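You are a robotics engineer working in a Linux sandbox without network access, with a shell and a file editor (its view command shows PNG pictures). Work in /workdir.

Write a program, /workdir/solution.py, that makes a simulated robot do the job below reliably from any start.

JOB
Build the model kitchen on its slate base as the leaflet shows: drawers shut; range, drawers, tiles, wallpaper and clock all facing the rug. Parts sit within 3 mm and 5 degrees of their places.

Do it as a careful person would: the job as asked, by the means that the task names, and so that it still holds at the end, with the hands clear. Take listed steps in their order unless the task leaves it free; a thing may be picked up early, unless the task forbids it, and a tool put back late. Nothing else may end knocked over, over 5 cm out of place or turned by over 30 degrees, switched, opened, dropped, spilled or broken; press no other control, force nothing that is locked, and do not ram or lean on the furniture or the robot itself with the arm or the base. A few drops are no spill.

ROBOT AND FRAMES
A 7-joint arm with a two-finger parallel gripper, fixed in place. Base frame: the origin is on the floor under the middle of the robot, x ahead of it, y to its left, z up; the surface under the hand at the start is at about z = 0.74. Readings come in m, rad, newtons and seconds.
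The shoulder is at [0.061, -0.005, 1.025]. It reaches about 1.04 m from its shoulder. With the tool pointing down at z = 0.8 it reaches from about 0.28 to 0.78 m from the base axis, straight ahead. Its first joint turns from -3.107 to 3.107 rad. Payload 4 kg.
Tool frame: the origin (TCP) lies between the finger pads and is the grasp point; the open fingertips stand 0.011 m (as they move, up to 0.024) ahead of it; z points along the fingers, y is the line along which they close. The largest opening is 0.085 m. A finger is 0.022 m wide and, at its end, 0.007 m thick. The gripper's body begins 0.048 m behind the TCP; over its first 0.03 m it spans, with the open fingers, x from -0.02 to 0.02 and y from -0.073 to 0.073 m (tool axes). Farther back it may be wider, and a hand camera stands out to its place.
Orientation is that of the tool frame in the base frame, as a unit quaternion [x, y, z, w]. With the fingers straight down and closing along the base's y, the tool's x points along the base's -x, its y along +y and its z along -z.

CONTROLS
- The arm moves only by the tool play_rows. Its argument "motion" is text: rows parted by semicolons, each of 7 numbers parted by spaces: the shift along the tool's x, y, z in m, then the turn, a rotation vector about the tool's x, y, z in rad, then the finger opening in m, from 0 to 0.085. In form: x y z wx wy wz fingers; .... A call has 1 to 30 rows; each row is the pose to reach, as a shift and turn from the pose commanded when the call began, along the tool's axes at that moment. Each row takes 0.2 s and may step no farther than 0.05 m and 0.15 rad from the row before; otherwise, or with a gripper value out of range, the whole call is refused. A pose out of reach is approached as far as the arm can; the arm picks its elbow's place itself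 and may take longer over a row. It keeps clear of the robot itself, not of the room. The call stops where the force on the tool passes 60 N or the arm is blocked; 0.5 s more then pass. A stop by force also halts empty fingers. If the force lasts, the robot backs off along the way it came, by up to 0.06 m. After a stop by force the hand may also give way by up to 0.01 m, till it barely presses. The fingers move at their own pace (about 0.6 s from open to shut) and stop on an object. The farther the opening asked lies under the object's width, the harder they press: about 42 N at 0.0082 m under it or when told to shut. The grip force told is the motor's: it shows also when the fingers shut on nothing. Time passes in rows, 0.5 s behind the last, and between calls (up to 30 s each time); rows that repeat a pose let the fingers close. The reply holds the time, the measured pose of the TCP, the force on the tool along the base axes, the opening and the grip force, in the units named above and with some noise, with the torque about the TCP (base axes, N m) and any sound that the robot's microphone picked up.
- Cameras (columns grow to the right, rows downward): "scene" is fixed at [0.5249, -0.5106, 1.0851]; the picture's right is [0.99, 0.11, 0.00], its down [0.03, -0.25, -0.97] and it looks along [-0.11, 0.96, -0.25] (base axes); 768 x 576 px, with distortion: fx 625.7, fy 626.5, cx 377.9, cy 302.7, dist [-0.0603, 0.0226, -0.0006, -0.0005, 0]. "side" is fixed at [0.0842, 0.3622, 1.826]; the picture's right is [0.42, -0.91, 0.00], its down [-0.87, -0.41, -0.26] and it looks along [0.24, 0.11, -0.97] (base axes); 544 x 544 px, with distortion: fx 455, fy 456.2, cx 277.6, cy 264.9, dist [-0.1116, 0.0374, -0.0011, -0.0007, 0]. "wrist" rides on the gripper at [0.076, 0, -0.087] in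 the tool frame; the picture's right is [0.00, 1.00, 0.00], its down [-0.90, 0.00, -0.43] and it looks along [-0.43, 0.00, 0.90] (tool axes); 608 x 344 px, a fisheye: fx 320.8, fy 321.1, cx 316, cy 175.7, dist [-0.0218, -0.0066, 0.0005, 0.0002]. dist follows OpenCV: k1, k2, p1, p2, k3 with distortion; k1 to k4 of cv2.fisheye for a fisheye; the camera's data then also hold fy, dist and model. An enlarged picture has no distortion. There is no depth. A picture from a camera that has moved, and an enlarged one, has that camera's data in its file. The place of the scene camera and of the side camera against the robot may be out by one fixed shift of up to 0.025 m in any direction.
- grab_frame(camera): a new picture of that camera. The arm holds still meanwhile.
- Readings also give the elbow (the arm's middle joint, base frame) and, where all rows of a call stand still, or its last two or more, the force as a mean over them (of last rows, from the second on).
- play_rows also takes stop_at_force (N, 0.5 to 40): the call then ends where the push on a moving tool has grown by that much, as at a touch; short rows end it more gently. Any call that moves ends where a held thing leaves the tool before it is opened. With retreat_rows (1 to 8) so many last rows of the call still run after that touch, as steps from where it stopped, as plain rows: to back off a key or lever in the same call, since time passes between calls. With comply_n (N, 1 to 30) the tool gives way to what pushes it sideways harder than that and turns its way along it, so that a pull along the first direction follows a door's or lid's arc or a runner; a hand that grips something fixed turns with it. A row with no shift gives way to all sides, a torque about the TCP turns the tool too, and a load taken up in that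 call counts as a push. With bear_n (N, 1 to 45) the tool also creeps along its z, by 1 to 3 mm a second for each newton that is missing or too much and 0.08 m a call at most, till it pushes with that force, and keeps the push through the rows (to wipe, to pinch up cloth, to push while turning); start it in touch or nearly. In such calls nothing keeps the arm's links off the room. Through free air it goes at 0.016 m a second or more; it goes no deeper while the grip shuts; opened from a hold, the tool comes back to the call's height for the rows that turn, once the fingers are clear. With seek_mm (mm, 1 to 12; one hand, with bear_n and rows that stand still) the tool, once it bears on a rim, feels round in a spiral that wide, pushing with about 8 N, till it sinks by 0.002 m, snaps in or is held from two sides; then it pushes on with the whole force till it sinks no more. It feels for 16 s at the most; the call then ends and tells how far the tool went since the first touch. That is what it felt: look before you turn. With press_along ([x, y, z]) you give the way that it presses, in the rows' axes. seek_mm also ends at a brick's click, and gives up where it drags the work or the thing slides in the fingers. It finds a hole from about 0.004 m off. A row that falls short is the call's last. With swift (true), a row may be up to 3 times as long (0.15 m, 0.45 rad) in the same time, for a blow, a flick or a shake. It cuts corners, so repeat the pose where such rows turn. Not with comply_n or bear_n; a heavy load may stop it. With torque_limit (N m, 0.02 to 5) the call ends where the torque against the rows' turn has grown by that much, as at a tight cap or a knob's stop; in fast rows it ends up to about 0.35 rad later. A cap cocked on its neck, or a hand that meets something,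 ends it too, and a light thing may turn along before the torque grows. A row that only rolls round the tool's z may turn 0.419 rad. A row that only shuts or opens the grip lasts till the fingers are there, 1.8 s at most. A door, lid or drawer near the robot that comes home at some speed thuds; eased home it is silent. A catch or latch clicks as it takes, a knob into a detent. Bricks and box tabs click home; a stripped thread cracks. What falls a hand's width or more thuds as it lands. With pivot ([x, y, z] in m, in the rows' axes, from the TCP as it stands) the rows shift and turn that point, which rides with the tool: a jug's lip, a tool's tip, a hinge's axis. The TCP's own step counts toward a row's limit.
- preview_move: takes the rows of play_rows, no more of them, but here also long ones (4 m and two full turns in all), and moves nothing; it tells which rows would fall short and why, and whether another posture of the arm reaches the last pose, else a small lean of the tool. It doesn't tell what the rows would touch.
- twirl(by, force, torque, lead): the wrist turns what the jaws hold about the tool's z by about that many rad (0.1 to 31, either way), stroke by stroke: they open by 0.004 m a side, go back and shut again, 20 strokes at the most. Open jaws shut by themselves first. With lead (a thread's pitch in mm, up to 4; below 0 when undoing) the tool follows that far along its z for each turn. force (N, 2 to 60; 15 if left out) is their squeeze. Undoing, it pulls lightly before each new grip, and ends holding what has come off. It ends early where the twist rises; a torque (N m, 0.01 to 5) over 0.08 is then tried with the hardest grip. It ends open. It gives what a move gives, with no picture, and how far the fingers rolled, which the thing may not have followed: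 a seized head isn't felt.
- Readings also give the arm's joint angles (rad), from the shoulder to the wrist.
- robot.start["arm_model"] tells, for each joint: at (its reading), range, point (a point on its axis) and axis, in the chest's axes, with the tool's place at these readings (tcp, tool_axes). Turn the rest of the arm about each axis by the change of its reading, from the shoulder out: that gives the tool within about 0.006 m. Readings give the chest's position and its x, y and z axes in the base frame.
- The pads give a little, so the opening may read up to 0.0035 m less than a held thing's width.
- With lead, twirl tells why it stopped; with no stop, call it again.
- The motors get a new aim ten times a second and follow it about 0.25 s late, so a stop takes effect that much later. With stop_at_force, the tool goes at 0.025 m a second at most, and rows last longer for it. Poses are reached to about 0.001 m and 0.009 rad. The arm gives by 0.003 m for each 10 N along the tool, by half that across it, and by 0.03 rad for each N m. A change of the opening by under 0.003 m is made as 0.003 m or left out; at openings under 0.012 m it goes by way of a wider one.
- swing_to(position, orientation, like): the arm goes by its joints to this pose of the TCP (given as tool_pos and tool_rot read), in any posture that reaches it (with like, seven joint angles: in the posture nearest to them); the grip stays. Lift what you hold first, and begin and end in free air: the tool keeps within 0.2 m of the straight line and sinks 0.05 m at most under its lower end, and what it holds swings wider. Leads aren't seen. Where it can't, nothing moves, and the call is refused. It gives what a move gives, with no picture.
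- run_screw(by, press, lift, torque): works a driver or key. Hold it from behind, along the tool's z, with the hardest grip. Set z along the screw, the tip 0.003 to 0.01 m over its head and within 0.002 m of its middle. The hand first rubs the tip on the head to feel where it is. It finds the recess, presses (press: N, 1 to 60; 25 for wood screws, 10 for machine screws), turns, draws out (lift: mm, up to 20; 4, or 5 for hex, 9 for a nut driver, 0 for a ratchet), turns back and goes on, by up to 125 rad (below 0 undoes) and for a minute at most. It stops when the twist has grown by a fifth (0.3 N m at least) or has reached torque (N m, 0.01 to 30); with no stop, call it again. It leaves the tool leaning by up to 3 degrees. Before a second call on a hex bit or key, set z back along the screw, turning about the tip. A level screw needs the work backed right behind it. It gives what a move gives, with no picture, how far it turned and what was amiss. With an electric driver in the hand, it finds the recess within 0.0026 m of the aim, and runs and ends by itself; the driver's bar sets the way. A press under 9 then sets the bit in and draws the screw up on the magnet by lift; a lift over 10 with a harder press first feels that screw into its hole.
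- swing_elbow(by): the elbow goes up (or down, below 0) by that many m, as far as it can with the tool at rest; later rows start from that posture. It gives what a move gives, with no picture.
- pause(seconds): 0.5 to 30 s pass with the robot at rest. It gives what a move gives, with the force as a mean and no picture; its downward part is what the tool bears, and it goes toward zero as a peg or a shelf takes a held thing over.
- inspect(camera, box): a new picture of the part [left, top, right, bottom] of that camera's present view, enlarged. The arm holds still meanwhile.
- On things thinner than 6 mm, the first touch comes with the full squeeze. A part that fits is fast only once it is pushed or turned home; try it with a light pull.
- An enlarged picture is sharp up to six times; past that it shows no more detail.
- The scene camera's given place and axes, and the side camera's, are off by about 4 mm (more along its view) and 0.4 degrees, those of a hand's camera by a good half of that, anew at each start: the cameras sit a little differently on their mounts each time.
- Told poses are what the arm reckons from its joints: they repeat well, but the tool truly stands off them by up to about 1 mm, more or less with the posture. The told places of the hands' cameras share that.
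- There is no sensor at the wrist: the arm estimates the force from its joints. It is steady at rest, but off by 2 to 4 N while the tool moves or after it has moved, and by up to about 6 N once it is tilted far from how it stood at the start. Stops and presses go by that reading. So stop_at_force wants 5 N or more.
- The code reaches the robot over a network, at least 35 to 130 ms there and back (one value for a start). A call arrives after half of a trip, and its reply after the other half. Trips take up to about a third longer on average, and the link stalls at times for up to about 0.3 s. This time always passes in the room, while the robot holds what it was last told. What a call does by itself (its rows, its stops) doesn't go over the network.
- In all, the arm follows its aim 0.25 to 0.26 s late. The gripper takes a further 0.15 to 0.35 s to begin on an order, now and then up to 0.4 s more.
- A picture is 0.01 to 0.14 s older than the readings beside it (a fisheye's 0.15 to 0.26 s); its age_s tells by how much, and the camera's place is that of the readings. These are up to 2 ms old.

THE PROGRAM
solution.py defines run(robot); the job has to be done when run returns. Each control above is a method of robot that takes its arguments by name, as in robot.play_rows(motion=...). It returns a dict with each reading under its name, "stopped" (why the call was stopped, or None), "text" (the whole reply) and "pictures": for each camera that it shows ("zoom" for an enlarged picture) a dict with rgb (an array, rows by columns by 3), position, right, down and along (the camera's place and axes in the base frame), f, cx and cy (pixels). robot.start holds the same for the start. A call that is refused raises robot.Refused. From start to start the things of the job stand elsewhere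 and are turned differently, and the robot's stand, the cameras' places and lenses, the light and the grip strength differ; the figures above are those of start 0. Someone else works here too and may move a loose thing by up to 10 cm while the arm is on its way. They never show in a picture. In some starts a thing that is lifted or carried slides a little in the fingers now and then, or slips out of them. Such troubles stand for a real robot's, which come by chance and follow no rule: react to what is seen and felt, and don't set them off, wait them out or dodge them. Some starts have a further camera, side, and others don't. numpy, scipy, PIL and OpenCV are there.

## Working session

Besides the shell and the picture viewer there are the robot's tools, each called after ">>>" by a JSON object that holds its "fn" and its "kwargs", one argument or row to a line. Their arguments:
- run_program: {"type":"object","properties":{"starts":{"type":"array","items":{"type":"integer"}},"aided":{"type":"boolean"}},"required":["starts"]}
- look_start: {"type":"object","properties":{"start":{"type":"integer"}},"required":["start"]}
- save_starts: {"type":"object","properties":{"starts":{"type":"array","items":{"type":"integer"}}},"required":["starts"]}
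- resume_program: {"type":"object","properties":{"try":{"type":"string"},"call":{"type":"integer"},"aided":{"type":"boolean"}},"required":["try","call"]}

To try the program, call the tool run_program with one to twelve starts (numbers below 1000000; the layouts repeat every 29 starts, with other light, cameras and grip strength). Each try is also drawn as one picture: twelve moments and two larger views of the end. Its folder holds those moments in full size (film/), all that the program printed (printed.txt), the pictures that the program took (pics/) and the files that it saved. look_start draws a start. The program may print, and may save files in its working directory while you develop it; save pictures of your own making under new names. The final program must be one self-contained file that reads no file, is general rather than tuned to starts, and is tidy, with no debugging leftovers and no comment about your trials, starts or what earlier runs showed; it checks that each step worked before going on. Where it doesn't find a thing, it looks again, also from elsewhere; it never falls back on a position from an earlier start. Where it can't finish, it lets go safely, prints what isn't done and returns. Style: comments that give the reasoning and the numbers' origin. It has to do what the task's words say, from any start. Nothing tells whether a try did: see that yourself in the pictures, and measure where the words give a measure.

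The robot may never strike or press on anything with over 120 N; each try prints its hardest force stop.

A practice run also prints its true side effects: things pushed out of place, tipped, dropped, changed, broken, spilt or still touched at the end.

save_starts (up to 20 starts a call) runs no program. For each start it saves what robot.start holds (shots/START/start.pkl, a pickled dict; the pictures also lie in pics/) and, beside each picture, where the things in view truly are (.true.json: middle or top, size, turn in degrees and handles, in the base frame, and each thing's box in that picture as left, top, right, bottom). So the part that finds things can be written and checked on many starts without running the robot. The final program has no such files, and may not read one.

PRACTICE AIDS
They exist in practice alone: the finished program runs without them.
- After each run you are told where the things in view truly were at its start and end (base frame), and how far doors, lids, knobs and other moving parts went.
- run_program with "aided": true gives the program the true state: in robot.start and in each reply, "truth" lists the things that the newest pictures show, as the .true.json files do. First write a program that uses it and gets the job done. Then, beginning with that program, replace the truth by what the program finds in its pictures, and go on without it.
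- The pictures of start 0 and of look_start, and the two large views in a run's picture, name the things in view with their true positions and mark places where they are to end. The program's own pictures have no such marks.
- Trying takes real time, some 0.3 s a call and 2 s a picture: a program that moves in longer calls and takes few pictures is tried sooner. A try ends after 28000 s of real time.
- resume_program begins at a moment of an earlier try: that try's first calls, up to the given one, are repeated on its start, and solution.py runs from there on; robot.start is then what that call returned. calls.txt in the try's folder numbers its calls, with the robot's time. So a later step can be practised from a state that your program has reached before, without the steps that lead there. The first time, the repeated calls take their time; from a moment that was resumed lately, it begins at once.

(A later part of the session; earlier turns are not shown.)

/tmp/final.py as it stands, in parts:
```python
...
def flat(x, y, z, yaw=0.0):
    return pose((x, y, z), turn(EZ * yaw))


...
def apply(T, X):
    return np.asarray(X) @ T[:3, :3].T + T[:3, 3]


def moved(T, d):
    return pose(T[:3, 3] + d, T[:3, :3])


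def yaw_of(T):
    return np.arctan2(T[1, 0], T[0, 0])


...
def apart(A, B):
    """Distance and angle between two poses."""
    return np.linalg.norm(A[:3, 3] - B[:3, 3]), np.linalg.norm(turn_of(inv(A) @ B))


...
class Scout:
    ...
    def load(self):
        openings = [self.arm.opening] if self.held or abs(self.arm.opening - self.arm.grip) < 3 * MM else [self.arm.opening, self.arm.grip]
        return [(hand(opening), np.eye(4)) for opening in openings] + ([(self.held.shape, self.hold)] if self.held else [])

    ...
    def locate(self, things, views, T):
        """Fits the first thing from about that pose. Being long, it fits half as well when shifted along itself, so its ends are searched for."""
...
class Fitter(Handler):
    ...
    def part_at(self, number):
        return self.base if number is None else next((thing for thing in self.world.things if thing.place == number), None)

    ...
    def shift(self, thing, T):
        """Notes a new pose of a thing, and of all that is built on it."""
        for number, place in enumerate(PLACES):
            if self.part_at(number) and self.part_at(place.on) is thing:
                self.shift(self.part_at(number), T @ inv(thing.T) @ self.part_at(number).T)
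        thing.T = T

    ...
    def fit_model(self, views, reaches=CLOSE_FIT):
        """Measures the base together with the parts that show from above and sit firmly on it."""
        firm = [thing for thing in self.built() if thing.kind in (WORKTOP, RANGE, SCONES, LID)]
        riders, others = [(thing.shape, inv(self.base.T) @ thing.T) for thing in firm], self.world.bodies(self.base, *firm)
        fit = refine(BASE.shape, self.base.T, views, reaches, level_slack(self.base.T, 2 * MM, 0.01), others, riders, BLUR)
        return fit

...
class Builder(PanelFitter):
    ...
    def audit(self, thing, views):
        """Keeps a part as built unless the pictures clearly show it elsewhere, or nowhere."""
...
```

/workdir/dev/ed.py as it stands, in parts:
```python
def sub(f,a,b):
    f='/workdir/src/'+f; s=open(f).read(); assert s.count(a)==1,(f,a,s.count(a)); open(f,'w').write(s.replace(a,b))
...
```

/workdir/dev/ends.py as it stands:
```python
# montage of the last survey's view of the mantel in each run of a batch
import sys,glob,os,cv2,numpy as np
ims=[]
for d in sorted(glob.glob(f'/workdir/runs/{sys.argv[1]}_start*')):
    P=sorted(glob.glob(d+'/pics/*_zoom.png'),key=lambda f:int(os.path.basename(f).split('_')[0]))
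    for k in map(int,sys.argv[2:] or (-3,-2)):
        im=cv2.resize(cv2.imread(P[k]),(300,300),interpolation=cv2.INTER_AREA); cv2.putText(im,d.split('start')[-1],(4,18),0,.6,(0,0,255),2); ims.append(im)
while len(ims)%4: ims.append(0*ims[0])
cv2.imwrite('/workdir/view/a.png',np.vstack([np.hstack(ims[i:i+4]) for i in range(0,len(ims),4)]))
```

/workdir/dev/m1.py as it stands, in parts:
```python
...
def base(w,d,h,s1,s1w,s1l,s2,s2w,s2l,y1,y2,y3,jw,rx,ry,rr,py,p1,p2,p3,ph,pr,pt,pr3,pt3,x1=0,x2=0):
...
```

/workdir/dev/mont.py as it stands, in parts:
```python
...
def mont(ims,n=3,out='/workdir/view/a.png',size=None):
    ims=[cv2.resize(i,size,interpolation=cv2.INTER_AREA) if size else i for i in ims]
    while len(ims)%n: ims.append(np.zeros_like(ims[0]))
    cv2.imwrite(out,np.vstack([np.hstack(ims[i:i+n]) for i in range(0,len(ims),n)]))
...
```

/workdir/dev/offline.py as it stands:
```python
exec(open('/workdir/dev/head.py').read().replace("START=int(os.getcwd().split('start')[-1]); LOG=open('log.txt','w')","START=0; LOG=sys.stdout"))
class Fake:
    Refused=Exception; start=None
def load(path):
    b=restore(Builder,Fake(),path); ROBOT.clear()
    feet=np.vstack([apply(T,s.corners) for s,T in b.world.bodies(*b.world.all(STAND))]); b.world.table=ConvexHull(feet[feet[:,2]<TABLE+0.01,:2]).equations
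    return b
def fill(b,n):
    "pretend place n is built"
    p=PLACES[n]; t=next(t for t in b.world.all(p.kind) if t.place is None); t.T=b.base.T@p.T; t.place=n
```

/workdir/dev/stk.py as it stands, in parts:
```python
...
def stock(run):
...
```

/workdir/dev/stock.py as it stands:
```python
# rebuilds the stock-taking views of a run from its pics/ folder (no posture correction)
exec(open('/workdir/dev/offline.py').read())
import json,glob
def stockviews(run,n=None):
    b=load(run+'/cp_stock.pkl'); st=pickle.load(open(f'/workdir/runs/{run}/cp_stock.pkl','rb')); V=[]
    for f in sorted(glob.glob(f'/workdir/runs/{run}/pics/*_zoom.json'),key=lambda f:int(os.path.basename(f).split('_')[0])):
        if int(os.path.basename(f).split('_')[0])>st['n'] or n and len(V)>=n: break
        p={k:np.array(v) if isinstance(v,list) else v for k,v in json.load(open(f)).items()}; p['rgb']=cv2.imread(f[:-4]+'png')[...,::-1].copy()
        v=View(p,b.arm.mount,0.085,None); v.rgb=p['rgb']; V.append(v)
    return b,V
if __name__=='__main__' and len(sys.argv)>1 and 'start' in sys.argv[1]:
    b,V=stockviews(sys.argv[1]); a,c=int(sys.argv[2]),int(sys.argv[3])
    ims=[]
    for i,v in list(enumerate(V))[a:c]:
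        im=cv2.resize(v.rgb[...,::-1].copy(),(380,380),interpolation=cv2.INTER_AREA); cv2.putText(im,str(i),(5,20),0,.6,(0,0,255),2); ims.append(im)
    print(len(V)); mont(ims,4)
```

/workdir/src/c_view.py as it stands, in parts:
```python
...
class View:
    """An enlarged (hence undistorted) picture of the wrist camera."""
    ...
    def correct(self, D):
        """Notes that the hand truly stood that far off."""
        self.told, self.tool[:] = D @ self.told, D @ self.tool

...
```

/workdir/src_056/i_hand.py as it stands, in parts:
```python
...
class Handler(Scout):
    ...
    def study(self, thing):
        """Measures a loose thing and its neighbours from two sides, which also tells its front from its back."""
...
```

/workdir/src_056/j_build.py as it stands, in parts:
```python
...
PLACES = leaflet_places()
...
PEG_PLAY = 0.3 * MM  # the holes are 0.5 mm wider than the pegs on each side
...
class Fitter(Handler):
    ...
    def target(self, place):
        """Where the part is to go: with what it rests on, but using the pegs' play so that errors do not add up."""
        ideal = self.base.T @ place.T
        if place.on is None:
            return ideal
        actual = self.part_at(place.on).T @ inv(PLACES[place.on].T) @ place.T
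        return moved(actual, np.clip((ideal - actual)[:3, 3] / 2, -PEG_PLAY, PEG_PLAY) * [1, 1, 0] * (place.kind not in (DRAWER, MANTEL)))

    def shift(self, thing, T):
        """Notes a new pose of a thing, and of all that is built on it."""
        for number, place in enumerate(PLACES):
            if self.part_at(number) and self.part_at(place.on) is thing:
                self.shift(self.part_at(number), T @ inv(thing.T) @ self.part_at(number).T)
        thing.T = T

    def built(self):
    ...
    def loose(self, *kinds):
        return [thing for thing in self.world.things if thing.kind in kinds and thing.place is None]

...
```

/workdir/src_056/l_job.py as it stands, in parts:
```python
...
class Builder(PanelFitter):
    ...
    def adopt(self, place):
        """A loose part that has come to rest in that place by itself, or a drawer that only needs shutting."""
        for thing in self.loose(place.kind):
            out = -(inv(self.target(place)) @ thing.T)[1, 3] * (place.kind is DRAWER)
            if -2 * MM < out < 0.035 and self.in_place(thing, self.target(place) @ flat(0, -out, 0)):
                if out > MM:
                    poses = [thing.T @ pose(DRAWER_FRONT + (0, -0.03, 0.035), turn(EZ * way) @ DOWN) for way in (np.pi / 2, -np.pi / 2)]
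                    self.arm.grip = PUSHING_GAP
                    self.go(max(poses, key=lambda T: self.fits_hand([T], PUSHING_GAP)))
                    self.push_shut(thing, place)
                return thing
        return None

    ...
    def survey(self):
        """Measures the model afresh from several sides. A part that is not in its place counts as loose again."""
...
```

>>> {"fn": "run_program", "kwargs": {
  "starts": [1009]
}}

```text
start 1009: the program ran to its end; ended at 2539 s after 1785 calls; force stops 0; side effects: none; picture: runs/058_start1009/film.png
truly, at the start (base frame, m): model range middle [0.295, 0.383, 0.778], turned 25.0 degrees; model hotplate lid middle [0.181, 0.322, 0.746], turned -123.0 degrees; model hotplate lid middle [0.273, 0.518, 0.746], turned 83.0 degrees; model scone board middle [0.581, 0.035, 0.749], turned -31.0 degrees; model unit carcass middle [0.574, 0.6, 0.776], turned -144.0 degrees; model worktop middle [0.365, 0.144, 0.744], turned -142.0 degrees; model drawer middle [0.606, -0.1, 0.749], turned 44.0 degrees; model drawer middle [0.483, 0.029, 0.749], turned 170.0 degrees; model drawer middle [0.682, 0.125, 0.749], turned 59.0 degrees; model unit carcass middle [0.281, 0.241, 0.776], turned 51.0 degrees; model worktop middle [0.177, 0.477, 0.744], turned 133.0 degrees; model drawer middle [0.551, -0.049, 0.749], turned -24.0 degrees; model drawer middle [0.814, 0.044, 0.749], turned 95.0 degrees; model drawer middle [0.663, 0.005, 0.749], turned -50.0 degrees; model tile panel middle [0.392, 0.504, 0.81], turned -34.0 degrees; model wallpaper wall middle [0.417, 0.541, 0.843], turned -34.0 degrees
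truly, at the end (base frame, m): model range middle [0.476, 0.236, 0.8], turned -45.0 degrees; model hotplate lid middle [0.48, 0.231, 0.84], turned 168.0 degrees; model hotplate lid middle [0.507, 0.203, 0.84], turned -114.0 degrees; model scone board middle [0.446, 0.266, 0.843], turned -65.0 degrees; model unit carcass middle [0.547, 0.169, 0.798], turned -45.0 degrees; model worktop middle [0.546, 0.167, 0.835], turned 135.0 degrees; model drawer middle [0.544, 0.166, 0.78], turned -45.0 degrees; model drawer middle [0.407, 0.303, 0.799], turned -45.0 degrees; model drawer middle [0.407, 0.303, 0.819], turned -45.0 degrees; model unit carcass middle [0.41, 0.306, 0.798], turned -45.0 degrees; model worktop middle [0.408, 0.304, 0.835], turned 135.0 degrees; model drawer middle [0.544, 0.166, 0.799], turned -45.0 degrees; model drawer middle [0.544, 0.166, 0.819], turned -45.0 degrees; model drawer middle [0.407, 0.303, 0.78], turned -45.0 degrees; model tile panel middle [0.498, 0.257, 0.81], turned -45.0 degrees; model wallpaper wall middle [0.512, 0.272, 0.843], turned -45.0 degrees
Built in: carcass (1 of 20).
Built in: carcass (2 of 20).
Built in: drawer (3 of 20).
Built in: drawer (4 of 20).
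Built in: drawer (5 of 20).
Built in: drawer (6 of 20).
Built in: drawer (7 of 20).
Built in: drawer (8 of 20).
Built in: worktop (9 of 20).
Built in: worktop (10 of 20).
Built in: range (11 of 20).
Built in: scone board (12 of 20).
Setback: the arm stopped (stopped in row 8: the held thing left the tool; the commanded pose is now the measured one).
Built in: hotplate lid (13 of 20).
Built in: hotplate lid (14 of 20).
Built in: tile panel (15 of 20).
Built in: mantel (16 of 20).
Built in: plant (17 of 20).
Built in: vase (18 of 20).
Built in: clock (19 of 20).
Built in: wallpaper wall (20 of 20).
```

```bash
cd /workdir; cat > dev/f1009.py <<'E'
__name__='x'
exec(open('/workdir/dev/stock.py').read())
b=load('058_start1009/cp_18.pkl'); run='057_start1009'
calls={int(l.split()[0]):float(l.split()[1]) for l in open(f'/workdir/runs/{run}/calls.txt')}
F=sorted(glob.glob(f'/workdir/runs/{run}/pics/*_zoom.json'),key=lambda f:int(os.path.basename(f).split('_')[0]))
def V(k):
    f=F[k]; p={k:np.array(v) if isinstance(v,list) else v for k,v in json.load(open(f)).items()}; p['rgb']=cv2.imread(f[:-4]+'png')[...,::-1].copy()
    v=View(p,b.arm.mount,0.085,None); v.rgb=p['rgb']; return v
def aim(k):
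    p=json.load(open(F[k])); e=apply(inv(b.base.T),p['position']); d=b.base.T[:3,:3].T@p['along']
    return np.round((e+d*(0.05-e[2])/d[2])[:2]/MM).astype(int), round(e[2]/MM), round(p['f'])
if len(sys.argv)>1:
    print(len(F), json.load(open(F[-1])).keys())
    print(' '.join(f"{k}:{a[0][0]},{a[0][1]}" for k in range(int(sys.argv[1]),len(F)) for a in [aim(k)]))
E
python3 dev/f1009.py 470 | fold -w 220; grep "audit" runs/058_start1009/log.txt | head -15 | cut -c1-150
```

```text
539 dict_keys(['position', 'right', 'down', 'along', 'f', 'cx', 'cy', 'age_s'])
470:142,5 471:123,24 472:134,-89 473:205,-56 474:153,39 475:59,-28 476:128,-44 477:146,-56 478:148,-26 479:141,5 480:121,23 481:144,-63 482:192,21 483:123,76 484:41,17 485:49,19 486:57,18 487:87,63 488:83,49 489:51,47 49
0:147,-61 491:161,9 492:93,56 493:72,-39 494:85,-31 495:122,-25 496:116,0 497:-70,53 498:-67,39 499:24,50 500:23,33 501:116,43 502:110,30 503:138,160 504:64,148 505:15,180 506:-80,168 507:128,35 508:120,25 509:117,-96 51
0:192,-50 511:161,30 512:82,-12 513:139,-39 514:165,-4 515:145,-15 516:140,4 517:122,23 518:151,-55 519:162,10 520:92,56 521:71,-39 522:121,0 523:113,-9 524:135,25 525:148,0 526:88,-22 527:126,-133 528:203,-30 529:127,47
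 530:90,-39 531:65,91 532:77,86 533:72,89 534:140,-28 535:162,-32 536:142,-18 537:142,5 538:122,24
[2166]   audit 18 clock 0.74 528 [-0.99  1.07  0.2 ] [ 0.22 -0.02  0.61] best 0.74 [-0.96  1.15  0.01] [0.1  0.   0.54]
[2166]   audit 17 vase 0.66 471 [-0.7 -0.4  0.6] [ 0.13 -0.21  0.41] best 0.67 [-0.55 -0.46  0.71] [ 0.15 -0.96  0.41]
[2166]   audit 16 plant 0.82 255 [-0.54 -0.57  0.77] [0.05 0.   0.41] best 0.64 [-0.55 -0.46  0.01] [0.1  0.   0.41]
[2166]   audit 13 hotpl 0.78 919 [-0.35 -1.13 -0.16] [ 1.14  0.1  -0.07] best 0.73 [-0.33 -1.49  0.  ] [ 0.   -0.   -0.07]
[2166]   audit 12 hotpl 0.80 1123 [-0.42 -0.66 -0.18] [ 1.25  0.12 -0.07] best 0.73 [-0.37 -1.04  0.  ] [ 0.    0.   -0.07]
[2166]   audit 11 scone 0.85 900 [-0.38 -0.35  0.53] [ 0.31  0.26 -0.07] best 0.85 [-0.39 -0.33  0.59] [ 0.6   0.35 -0.07]
[2166]   audit 9 workt 0.78 1527 [0.58 0.23 0.35] [-0.25  0.19 -0.02] best 0.78 [0.58 0.21 0.37] [-0.27  0.19 -0.02]
[2166]   audit 8 workt 0.80 1371 [ 0.32 -0.19  0.54] [-0.16 -0.34  0.25] best 0.80 [ 0.33 -0.21  0.56] [-0.18 -0.36  0.26]
[2166]   audit 7 drawe 0.86 588 [-0.27  0.21 -0.51] [-1.44  0.11  0.29] best 0.69 [-0.16  0.33  0.  ] [-0.   -0.    0.11]
[2166]   audit 6 drawe 0.82 608 [ 0.01  0.18 -0.27] [-1.    0.13  0.33] best 0.79 [0.11 0.31 0.  ] [-0.   -0.    0.13]
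[2166]   audit 5 drawe 0.88 513 [ 0.17 -0.06 -0.13] [-1.15 -0.02  0.26] best 0.78 [0.29 0.17 0.  ] [-0.   -0.    0.17]
[2166]   audit 4 drawe 0.00 0 [-1.91  4.14  0.02] [-0.01  0.11  0.25] best 0.69 [0.57 0.23 0.  ] [-0.   -0.    0.19]
[2166]   audit 3 drawe 0.81 664 [0.38 0.03 0.11] [-1.02  0.28  0.21] best 0.73 [0.43 0.46 0.  ] [-0.   -0.    0.01]
[2166]   audit 2 drawe 0.91 484 [ 0.75 -0.44  0.52] [-1.44  0.64  0.5 ] best 0.74 [0.97 0.3  0.  ] [-0.   -0.    0.14]
[2508]   audit 19 wallp 0.79 2008 [-0.9   0.75 -0.41] [0.14 0.05 0.17] best 0.78 [-0.8   1.07 -0.  ] [0.35 0.   0.12]
```

```bash
cd /workdir; cat > dev/f2.py <<'E'
import sys; A=sys.argv[1:]; sys.argv=sys.argv[:1]
exec(open('/workdir/dev/f1009.py').read())
S=[k for k in range(len(F)-6) if abs(aim(k)[0]-[-70,53]).max()<9 and abs(aim(k+2)[0]-[24,50]).max()<12]; print(S)
print(' '.join(f"{k}:{a[0][0]},{a[0][1]}" for k in range(S[-3]+10,S[-3]+46) for a in [aim(k)]))
for s in S:
    b=load('058_start1009/cp_18.pkl'); b.arm.tag=''; SAVED.append({})
    views=[V(k) for k in range(s,s+10)]; B0=b.base.T
    built=b.built()
    for t in built: t.T=b.base.T@PLACES[t.place].T
    b.shift(b.base,b.locate([b.base,*built],views,b.base.T).T)
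    print('survey',s,(inv(B0)@b.base.T)[:3,3]/MM,yaw_of(inv(B0)@b.base.T)/DEG)
    import io; L=LOG; LOG=io.StringIO(); b.shift(b.base,b.fit(b.base,views).T)
    for v in views:
        f=b.fit_model([v],(4,3)+CLOSE_FIT)
        if f.share>SEEN and f.length>0.3 and apart(f.T,b.base.T)[0]<3.5*MM: v.correct(b.base.T@inv(f.T))
    for n in (9,8,7,6,5): b.audit(b.part_at(n),views)
    print('\n'.join(l[:140] for l in LOG.getvalue().split('\n') if 'audit' in l.lower())); LOG=L
E
python3 dev/f2.py
```

```text
[451, 497]Traceback (most recent call last):
  File "/workdir/dev/f2.py", line 4, in <module>
    print(' '.join(f"{k}:{a[0][0]},{a[0][1]}" for k in range(S[-3]+10,S[-3]+46) for a in [aim(k)]))
                                                             ~^^^^
IndexError: list index out of range
```

```bash
cd /workdir; cat > dev/f3.py <<'E'
exec(open('/workdir/dev/f1009.py').read())
print(' '.join(f"{k}:{a[0][0]},{a[0][1]}" for k in range(365,452) for a in [aim(k)]))
E
python3 dev/f3.py | fold -w 220
```

```text
365:18,43 366:7,44 367:-21,44 368:-24,124 369:-105,211 370:165,84 371:164,64 372:176,87 373:193,104 374:204,116 375:204,116 376:-67,14 377:-67,14 378:-67,21 379:-67,21 380:-67,24 381:-67,24 382:-68,12 383:-68,-12 384:297
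,142 385:308,134 386:322,168 387:330,182 388:334,188 389:334,188 390:-22,40 391:-22,40 392:-22,46 393:-22,46 394:-21,46 395:-21,46 396:-22,40 397:-22,26 398:363,9 399:365,7 400:375,19 401:398,35 402:409,43 403:408,43 404
:61,74 405:61,74 406:60,68 407:60,68 408:60,65 409:60,65 410:61,76 411:61,100 412:-100,48 413:-117,45 414:-27,36 415:-3,51 416:86,52 417:66,50 418:79,180 419:-30,200 420:-32,178 421:-128,191 422:100,55 423:64,9 424:-110,
-17 425:-132,-21 426:-131,-92 427:-90,-25 428:-135,34 429:-218,-14 430:-167,-24 431:-145,-31 432:-160,9 433:72,39 434:52,48 435:137,-103 436:242,-27 437:141,68 438:71,-28 439:156,-28 440:161,-14 441:142,-5 442:148,0 443:
87,-21 444:112,-101 445:188,-53 446:157,25 447:70,-30 448:120,-56 449:137,-58 450:125,-42 451:-71,51
```

```bash
cd /workdir; sed -i 's/^S=.*/S=[412,451,497]/; /S\[-3\]/d' dev/f2.py; python3 dev/f2.py; cat > dev/f3.py <<'E'
exec(open('/workdir/dev/f1009.py').read())
ims=[]
for k in (412,416,422,423,424,425,433,434,438,439,441,442):
    im=cv2.resize(V(k).rgb[...,::-1].copy(),(300,300),interpolation=cv2.INTER_AREA); cv2.putText(im,str(k),(5,20),0,.6,(0,0,255),2); ims.append(im)
mont(ims,4)
E
python3 dev/f3.py
```

```text
survey 412 [-2.71 -0.37  0.  ] -0.7801375709452514
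   audit 9 workt 0.77 1311 [0.22 1.06 0.22] [-0.17  0.16  0.22] best 0.77 [0.22 1.07 0.21] [-0.17  0.18  0.25]
   audit 8 workt 0.79 1329 [ 0.53 -0.13  0.38] [-0.03 -0.09  0.02] best 0.79 [ 0.55 -0.16  0.41] [-0.05 -0.09  0.02]
   audit 7 drawe 0.85 469 [ 0.13  0.05 -0.16] [-1.46  0.08 -0.02] best 0.67 [0.2  0.33 0.  ] [-0.   -0.   -0.07]
   audit 6 drawe 0.85 487 [-0.04  0.08 -0.01] [-1.01 -0.03 -0.11] best 0.77 [0.04 0.42 0.  ] [-0.  -0.  -0.1]
   audit 5 drawe 0.83 489 [-0.32 -0.19 -0.15] [-1.36 -0.14 -0.22] best 0.70 [-0.3   0.21  0.  ] [-0.   -0.   -0.18]
survey 451 [-2.57 -0.43  0.  ] -0.7597852603858486
   audit 9 workt 0.77 1387 [0.45 0.15 0.44] [-0.24  0.36 -0.01] best 0.77 [0.45 0.14 0.46] [-0.26  0.37  0.  ]
   audit 8 workt 0.83 1330 [ 0.01 -0.2   0.35] [-0.02 -0.32 -0.4 ] best 0.83 [ 0.02 -0.21  0.37] [-0.02 -0.34 -0.43]
   audit 7 drawe 0.81 570 [-0.7  -0.58 -0.34] [-1.21 -0.27 -0.15] best 0.72 [-0.82 -0.34  0.  ] [-0.    0.   -0.06]
   audit 6 drawe 0.73 573 [ 0.23 -0.54 -0.07] [-0.38  0.04 -0.03] best 0.73 [ 0.28 -0.46  0.  ] [-0.    0.   -0.09]
   audit 5 drawe 0.79 561 [ 0.35 -1.01 -0.34] [-1.32 -0.07 -0.21] best 0.69 [ 0.43 -0.81  0.  ] [-0.    0.   -0.37]
survey 497 [-2.5  -0.41  0.  ] -0.7991986281064509
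   audit 9 workt 0.77 1266 [-1.22  0.91  0.42] [-0.17  0.32  0.2 ] best 0.77 [-1.24  0.91  0.44] [-0.17  0.35  0.22]
   audit 8 workt 0.85 1327 [ 0.01 -0.23  0.39] [-0.02 -0.3  -0.36] best 0.85 [ 0.02 -0.24  0.41] [-0.01 -0.32 -0.38]
   audit 7 drawe 0.74 444 [-1.34  0.33 -0.73] [-1.49 -0.36 -0.32] best 0.65 [-2.07  0.34  0.  ] [-0.   -0.   -0.03]
   audit 6 drawe 0.81 498 [-1.14 -0.09 -0.08] [-0.9  -0.32 -0.5 ] best 0.75 [-1.33  0.16  0.  ] [-0.    0.   -0.32]
   audit 5 drawe 0.78 548 [-0.48 -0.56 -0.12] [-1.24 -0.13 -0.17] best 0.68 [-0.5  -0.28  0.  ] [-0.   -0.   -0.09]
```

View /workdir/view/a.png

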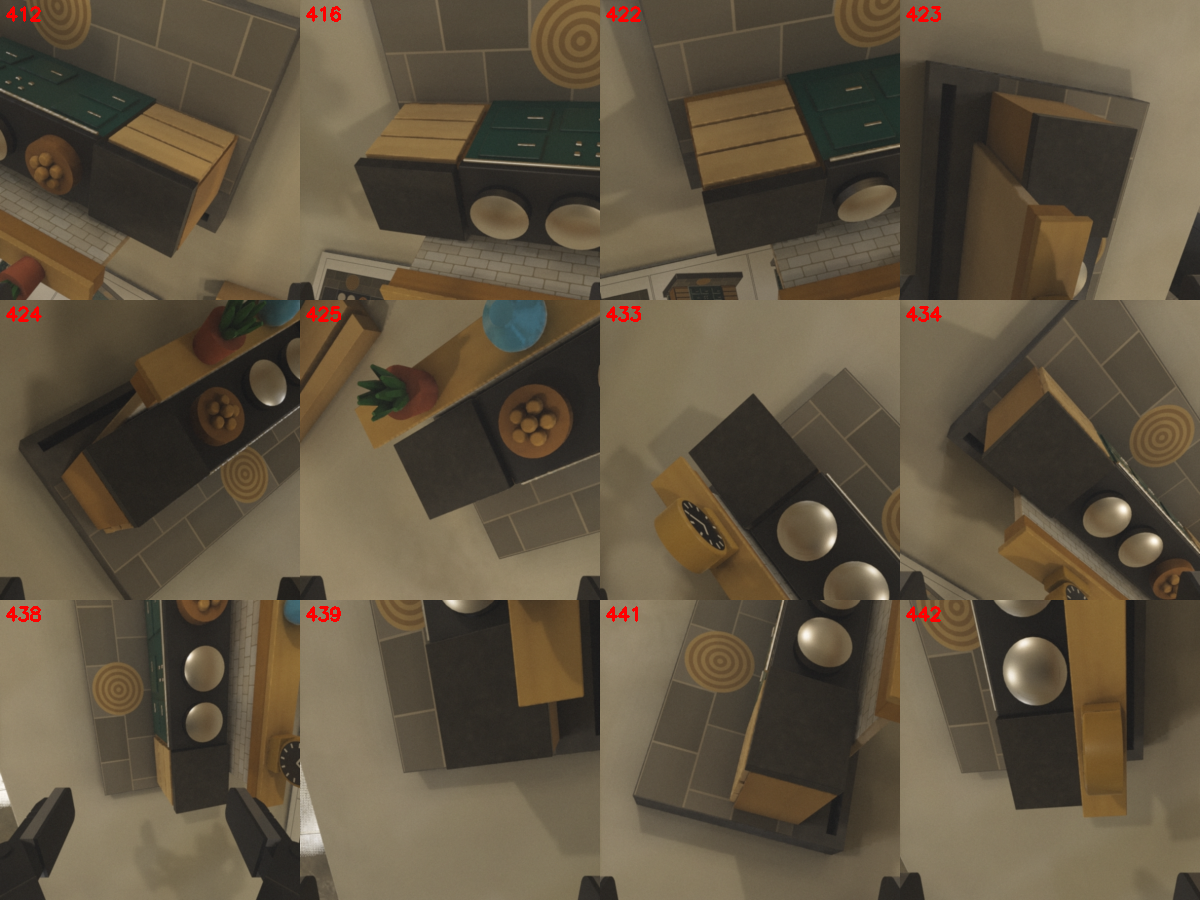

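```bash
cd /workdir; cat > dev/f4.py <<'E'
exec(open('/workdir/dev/f1009.py').read())
import io
b.arm.tag=''; SAVED.append({}); views=[V(k) for k in range(412,422)]; B0=b.base.T; built=b.built()
B1=B0@flat(-2.7*MM,-0.4*MM,0,-0.78*DEG)
for t in built: t.T=(B1 if t.place<10 else B0)@PLACES[t.place].T   # carcasses measured after the base had moved
b.shift(b.base,B1)
b.looks=lambda w:views; LOG=io.StringIO(); b.survey(); print('\n'.join(l[:130] for l in LOG.getvalue().split('\n') if 'AUDIT' in l or 'workt' in l and 'audit' in l), [t.kind.name for t in b.loose(*PINCHES)])
E
python3 dev/f4.py; python3 - <<'E'
exec(open('/workdir/dev/ed.py').read())
sub('j_build.py','''        for number, place in enumerate(PLACES):
            if self.part_at(number) and self.part_at(place.on) is thing:
                self.shift(self.part_at(number), T @ inv(thing.T) @ self.part_at(number).T)
        thing.T = T
''','''        for part in self.built():
            place = PLACES[part.place]
            if self.part_at(place.on) is thing:
                noted, ideal = inv(thing.T) @ part.T, place.T if place.on is None else inv(PLACES[place.on].T) @ place.T
                # Only slots leave more play than this. Otherwise the part was measured after its support had moved.
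                stale = part.kind not in (MANTEL, *IN_RACK) and apart(noted, ideal)[0] > 4 * PEG_PLAY
                self.shift(part, T @ (ideal if stale else noted))
        thing.T = T
''')
sub('l_job.py','''        for thing in self.loose(place.kind):
            out = -(inv''','''        for thing in self.loose(place.kind):
            if place.kind in PINCHES and apart(thing.T, self.target(place))[0] < 0.01:
                self.study(thing)
            out = -(inv''')
E
echo after; python3 dev/f4.py; grep -n "self.shift(" src/*.py | cut -c1-170; sed -n '/    def withdraw/,/def set_down/p' src/i_hand.py
```

```text
   audit 9 workt 0.41 1312 [-3.03 -1.6   0.16] [-0.25 -0.42 -0.46] best 0.84 [0.24 0.85 0.37] [-0.24  0.28  0.1 ]
 AUDIT loose worktop
   audit 8 workt 0.57 1241 [-2.79  1.26 -1.04] [ 0.62 -0.19 -0.47] best 0.69 [ 0.82  0.51 -0.  ] [-0.    0.   -0.42]
 AUDIT loose drawer
 AUDIT loose drawer ['drawer', 'drawer', 'worktop']
after
   audit 9 workt 0.77 1311 [0.22 1.06 0.22] [-0.17  0.16  0.22] best 0.77 [0.22 1.08 0.21] [-0.17  0.17  0.24]
   audit 8 workt 0.79 1329 [ 0.54 -0.13  0.38] [-0.03 -0.09  0.02] best 0.79 [ 0.55 -0.15  0.41] [-0.05 -0.09  0.02] []
src/j_build.py:67:                self.shift(part, T @ (ideal if stale else noted))
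src/j_build.py:147:            self.shift(anchor, fit.T)
src/j_build.py:214:        self.shift(carcass, self.fit(carcass, views).T)
src/k_panel.py:386:            self.shift(self.base, self.fit(self.base, views).T)
src/l_job.py:159:                return self.shift(self.part_at(PLACES[thing.place].on) if thing.kind is MANTEL else thing,
src/l_job.py:171:            self.shift(self.base, self.locate([self.base, *built], views, self.base.T).T)
src/l_job.py:172:            self.shift(self.base, self.fit(self.base, views).T)
src/l_job.py:187:                    self.shift(thing, fit.T)
    def withdraw(self, thing, T):
        """Takes the hand away, and measures how the thing has come to rest."""
        fit = self.fit(thing, self.rise(thing), T, (4, 3) + CLOSE_FIT)
        if fit.share < SEEN:
            raise Lost(thing, "did not stay where it was put", True)
        thing.T = fit.T

    def set_down(self, T, opening):
```

```bash
cd /workdir; python3 - <<'E'
exec(open('/workdir/dev/ed.py').read())
sub('l_job.py','''            if place.kind in PINCHES and apart(thing.T, self.target(place))[0] < 0.01:
                self.study(thing)
''','''            if place.kind not in (DRAWER, *IN_RACK) and apart(thing.T, self.target(place))[0] < 0.01:
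                self.study(thing)  # so that a poor measurement does not have it pulled out again
''')
E
cat dev/r.sh; cat solution.py | head -3
```

```text
#!/bin/bash
# short report of runs NNN
for d in /workdir/runs/$1_*; do echo "--- $(basename $d): $(grep -c BUILT $d/log.txt) built; $(grep COMPARE $d/log.txt | cut -d' ' -f2-)"; grep -E "TROUBLE|DROPPED|UNFOLD|Error|Trouble:|stage|hunt|GAVEUP|nudge|AUDIT|DONE|swing|straighten|adopted|group|missing \['" $d/log.txt | grep -v "injected\|raise \|log(" | sed 's/np.float64//g; s/array//g; s/the arm stopped (stopped in row [0-9]*: the held thing left.*/SLIP/; s/  */ /g' | cut -c1-${2:-130}; done
exec(open('/workdir/dev/head.py').read())
def run(robot):
    b=Builder(Counted(robot)); ROBOT.append(b)
```

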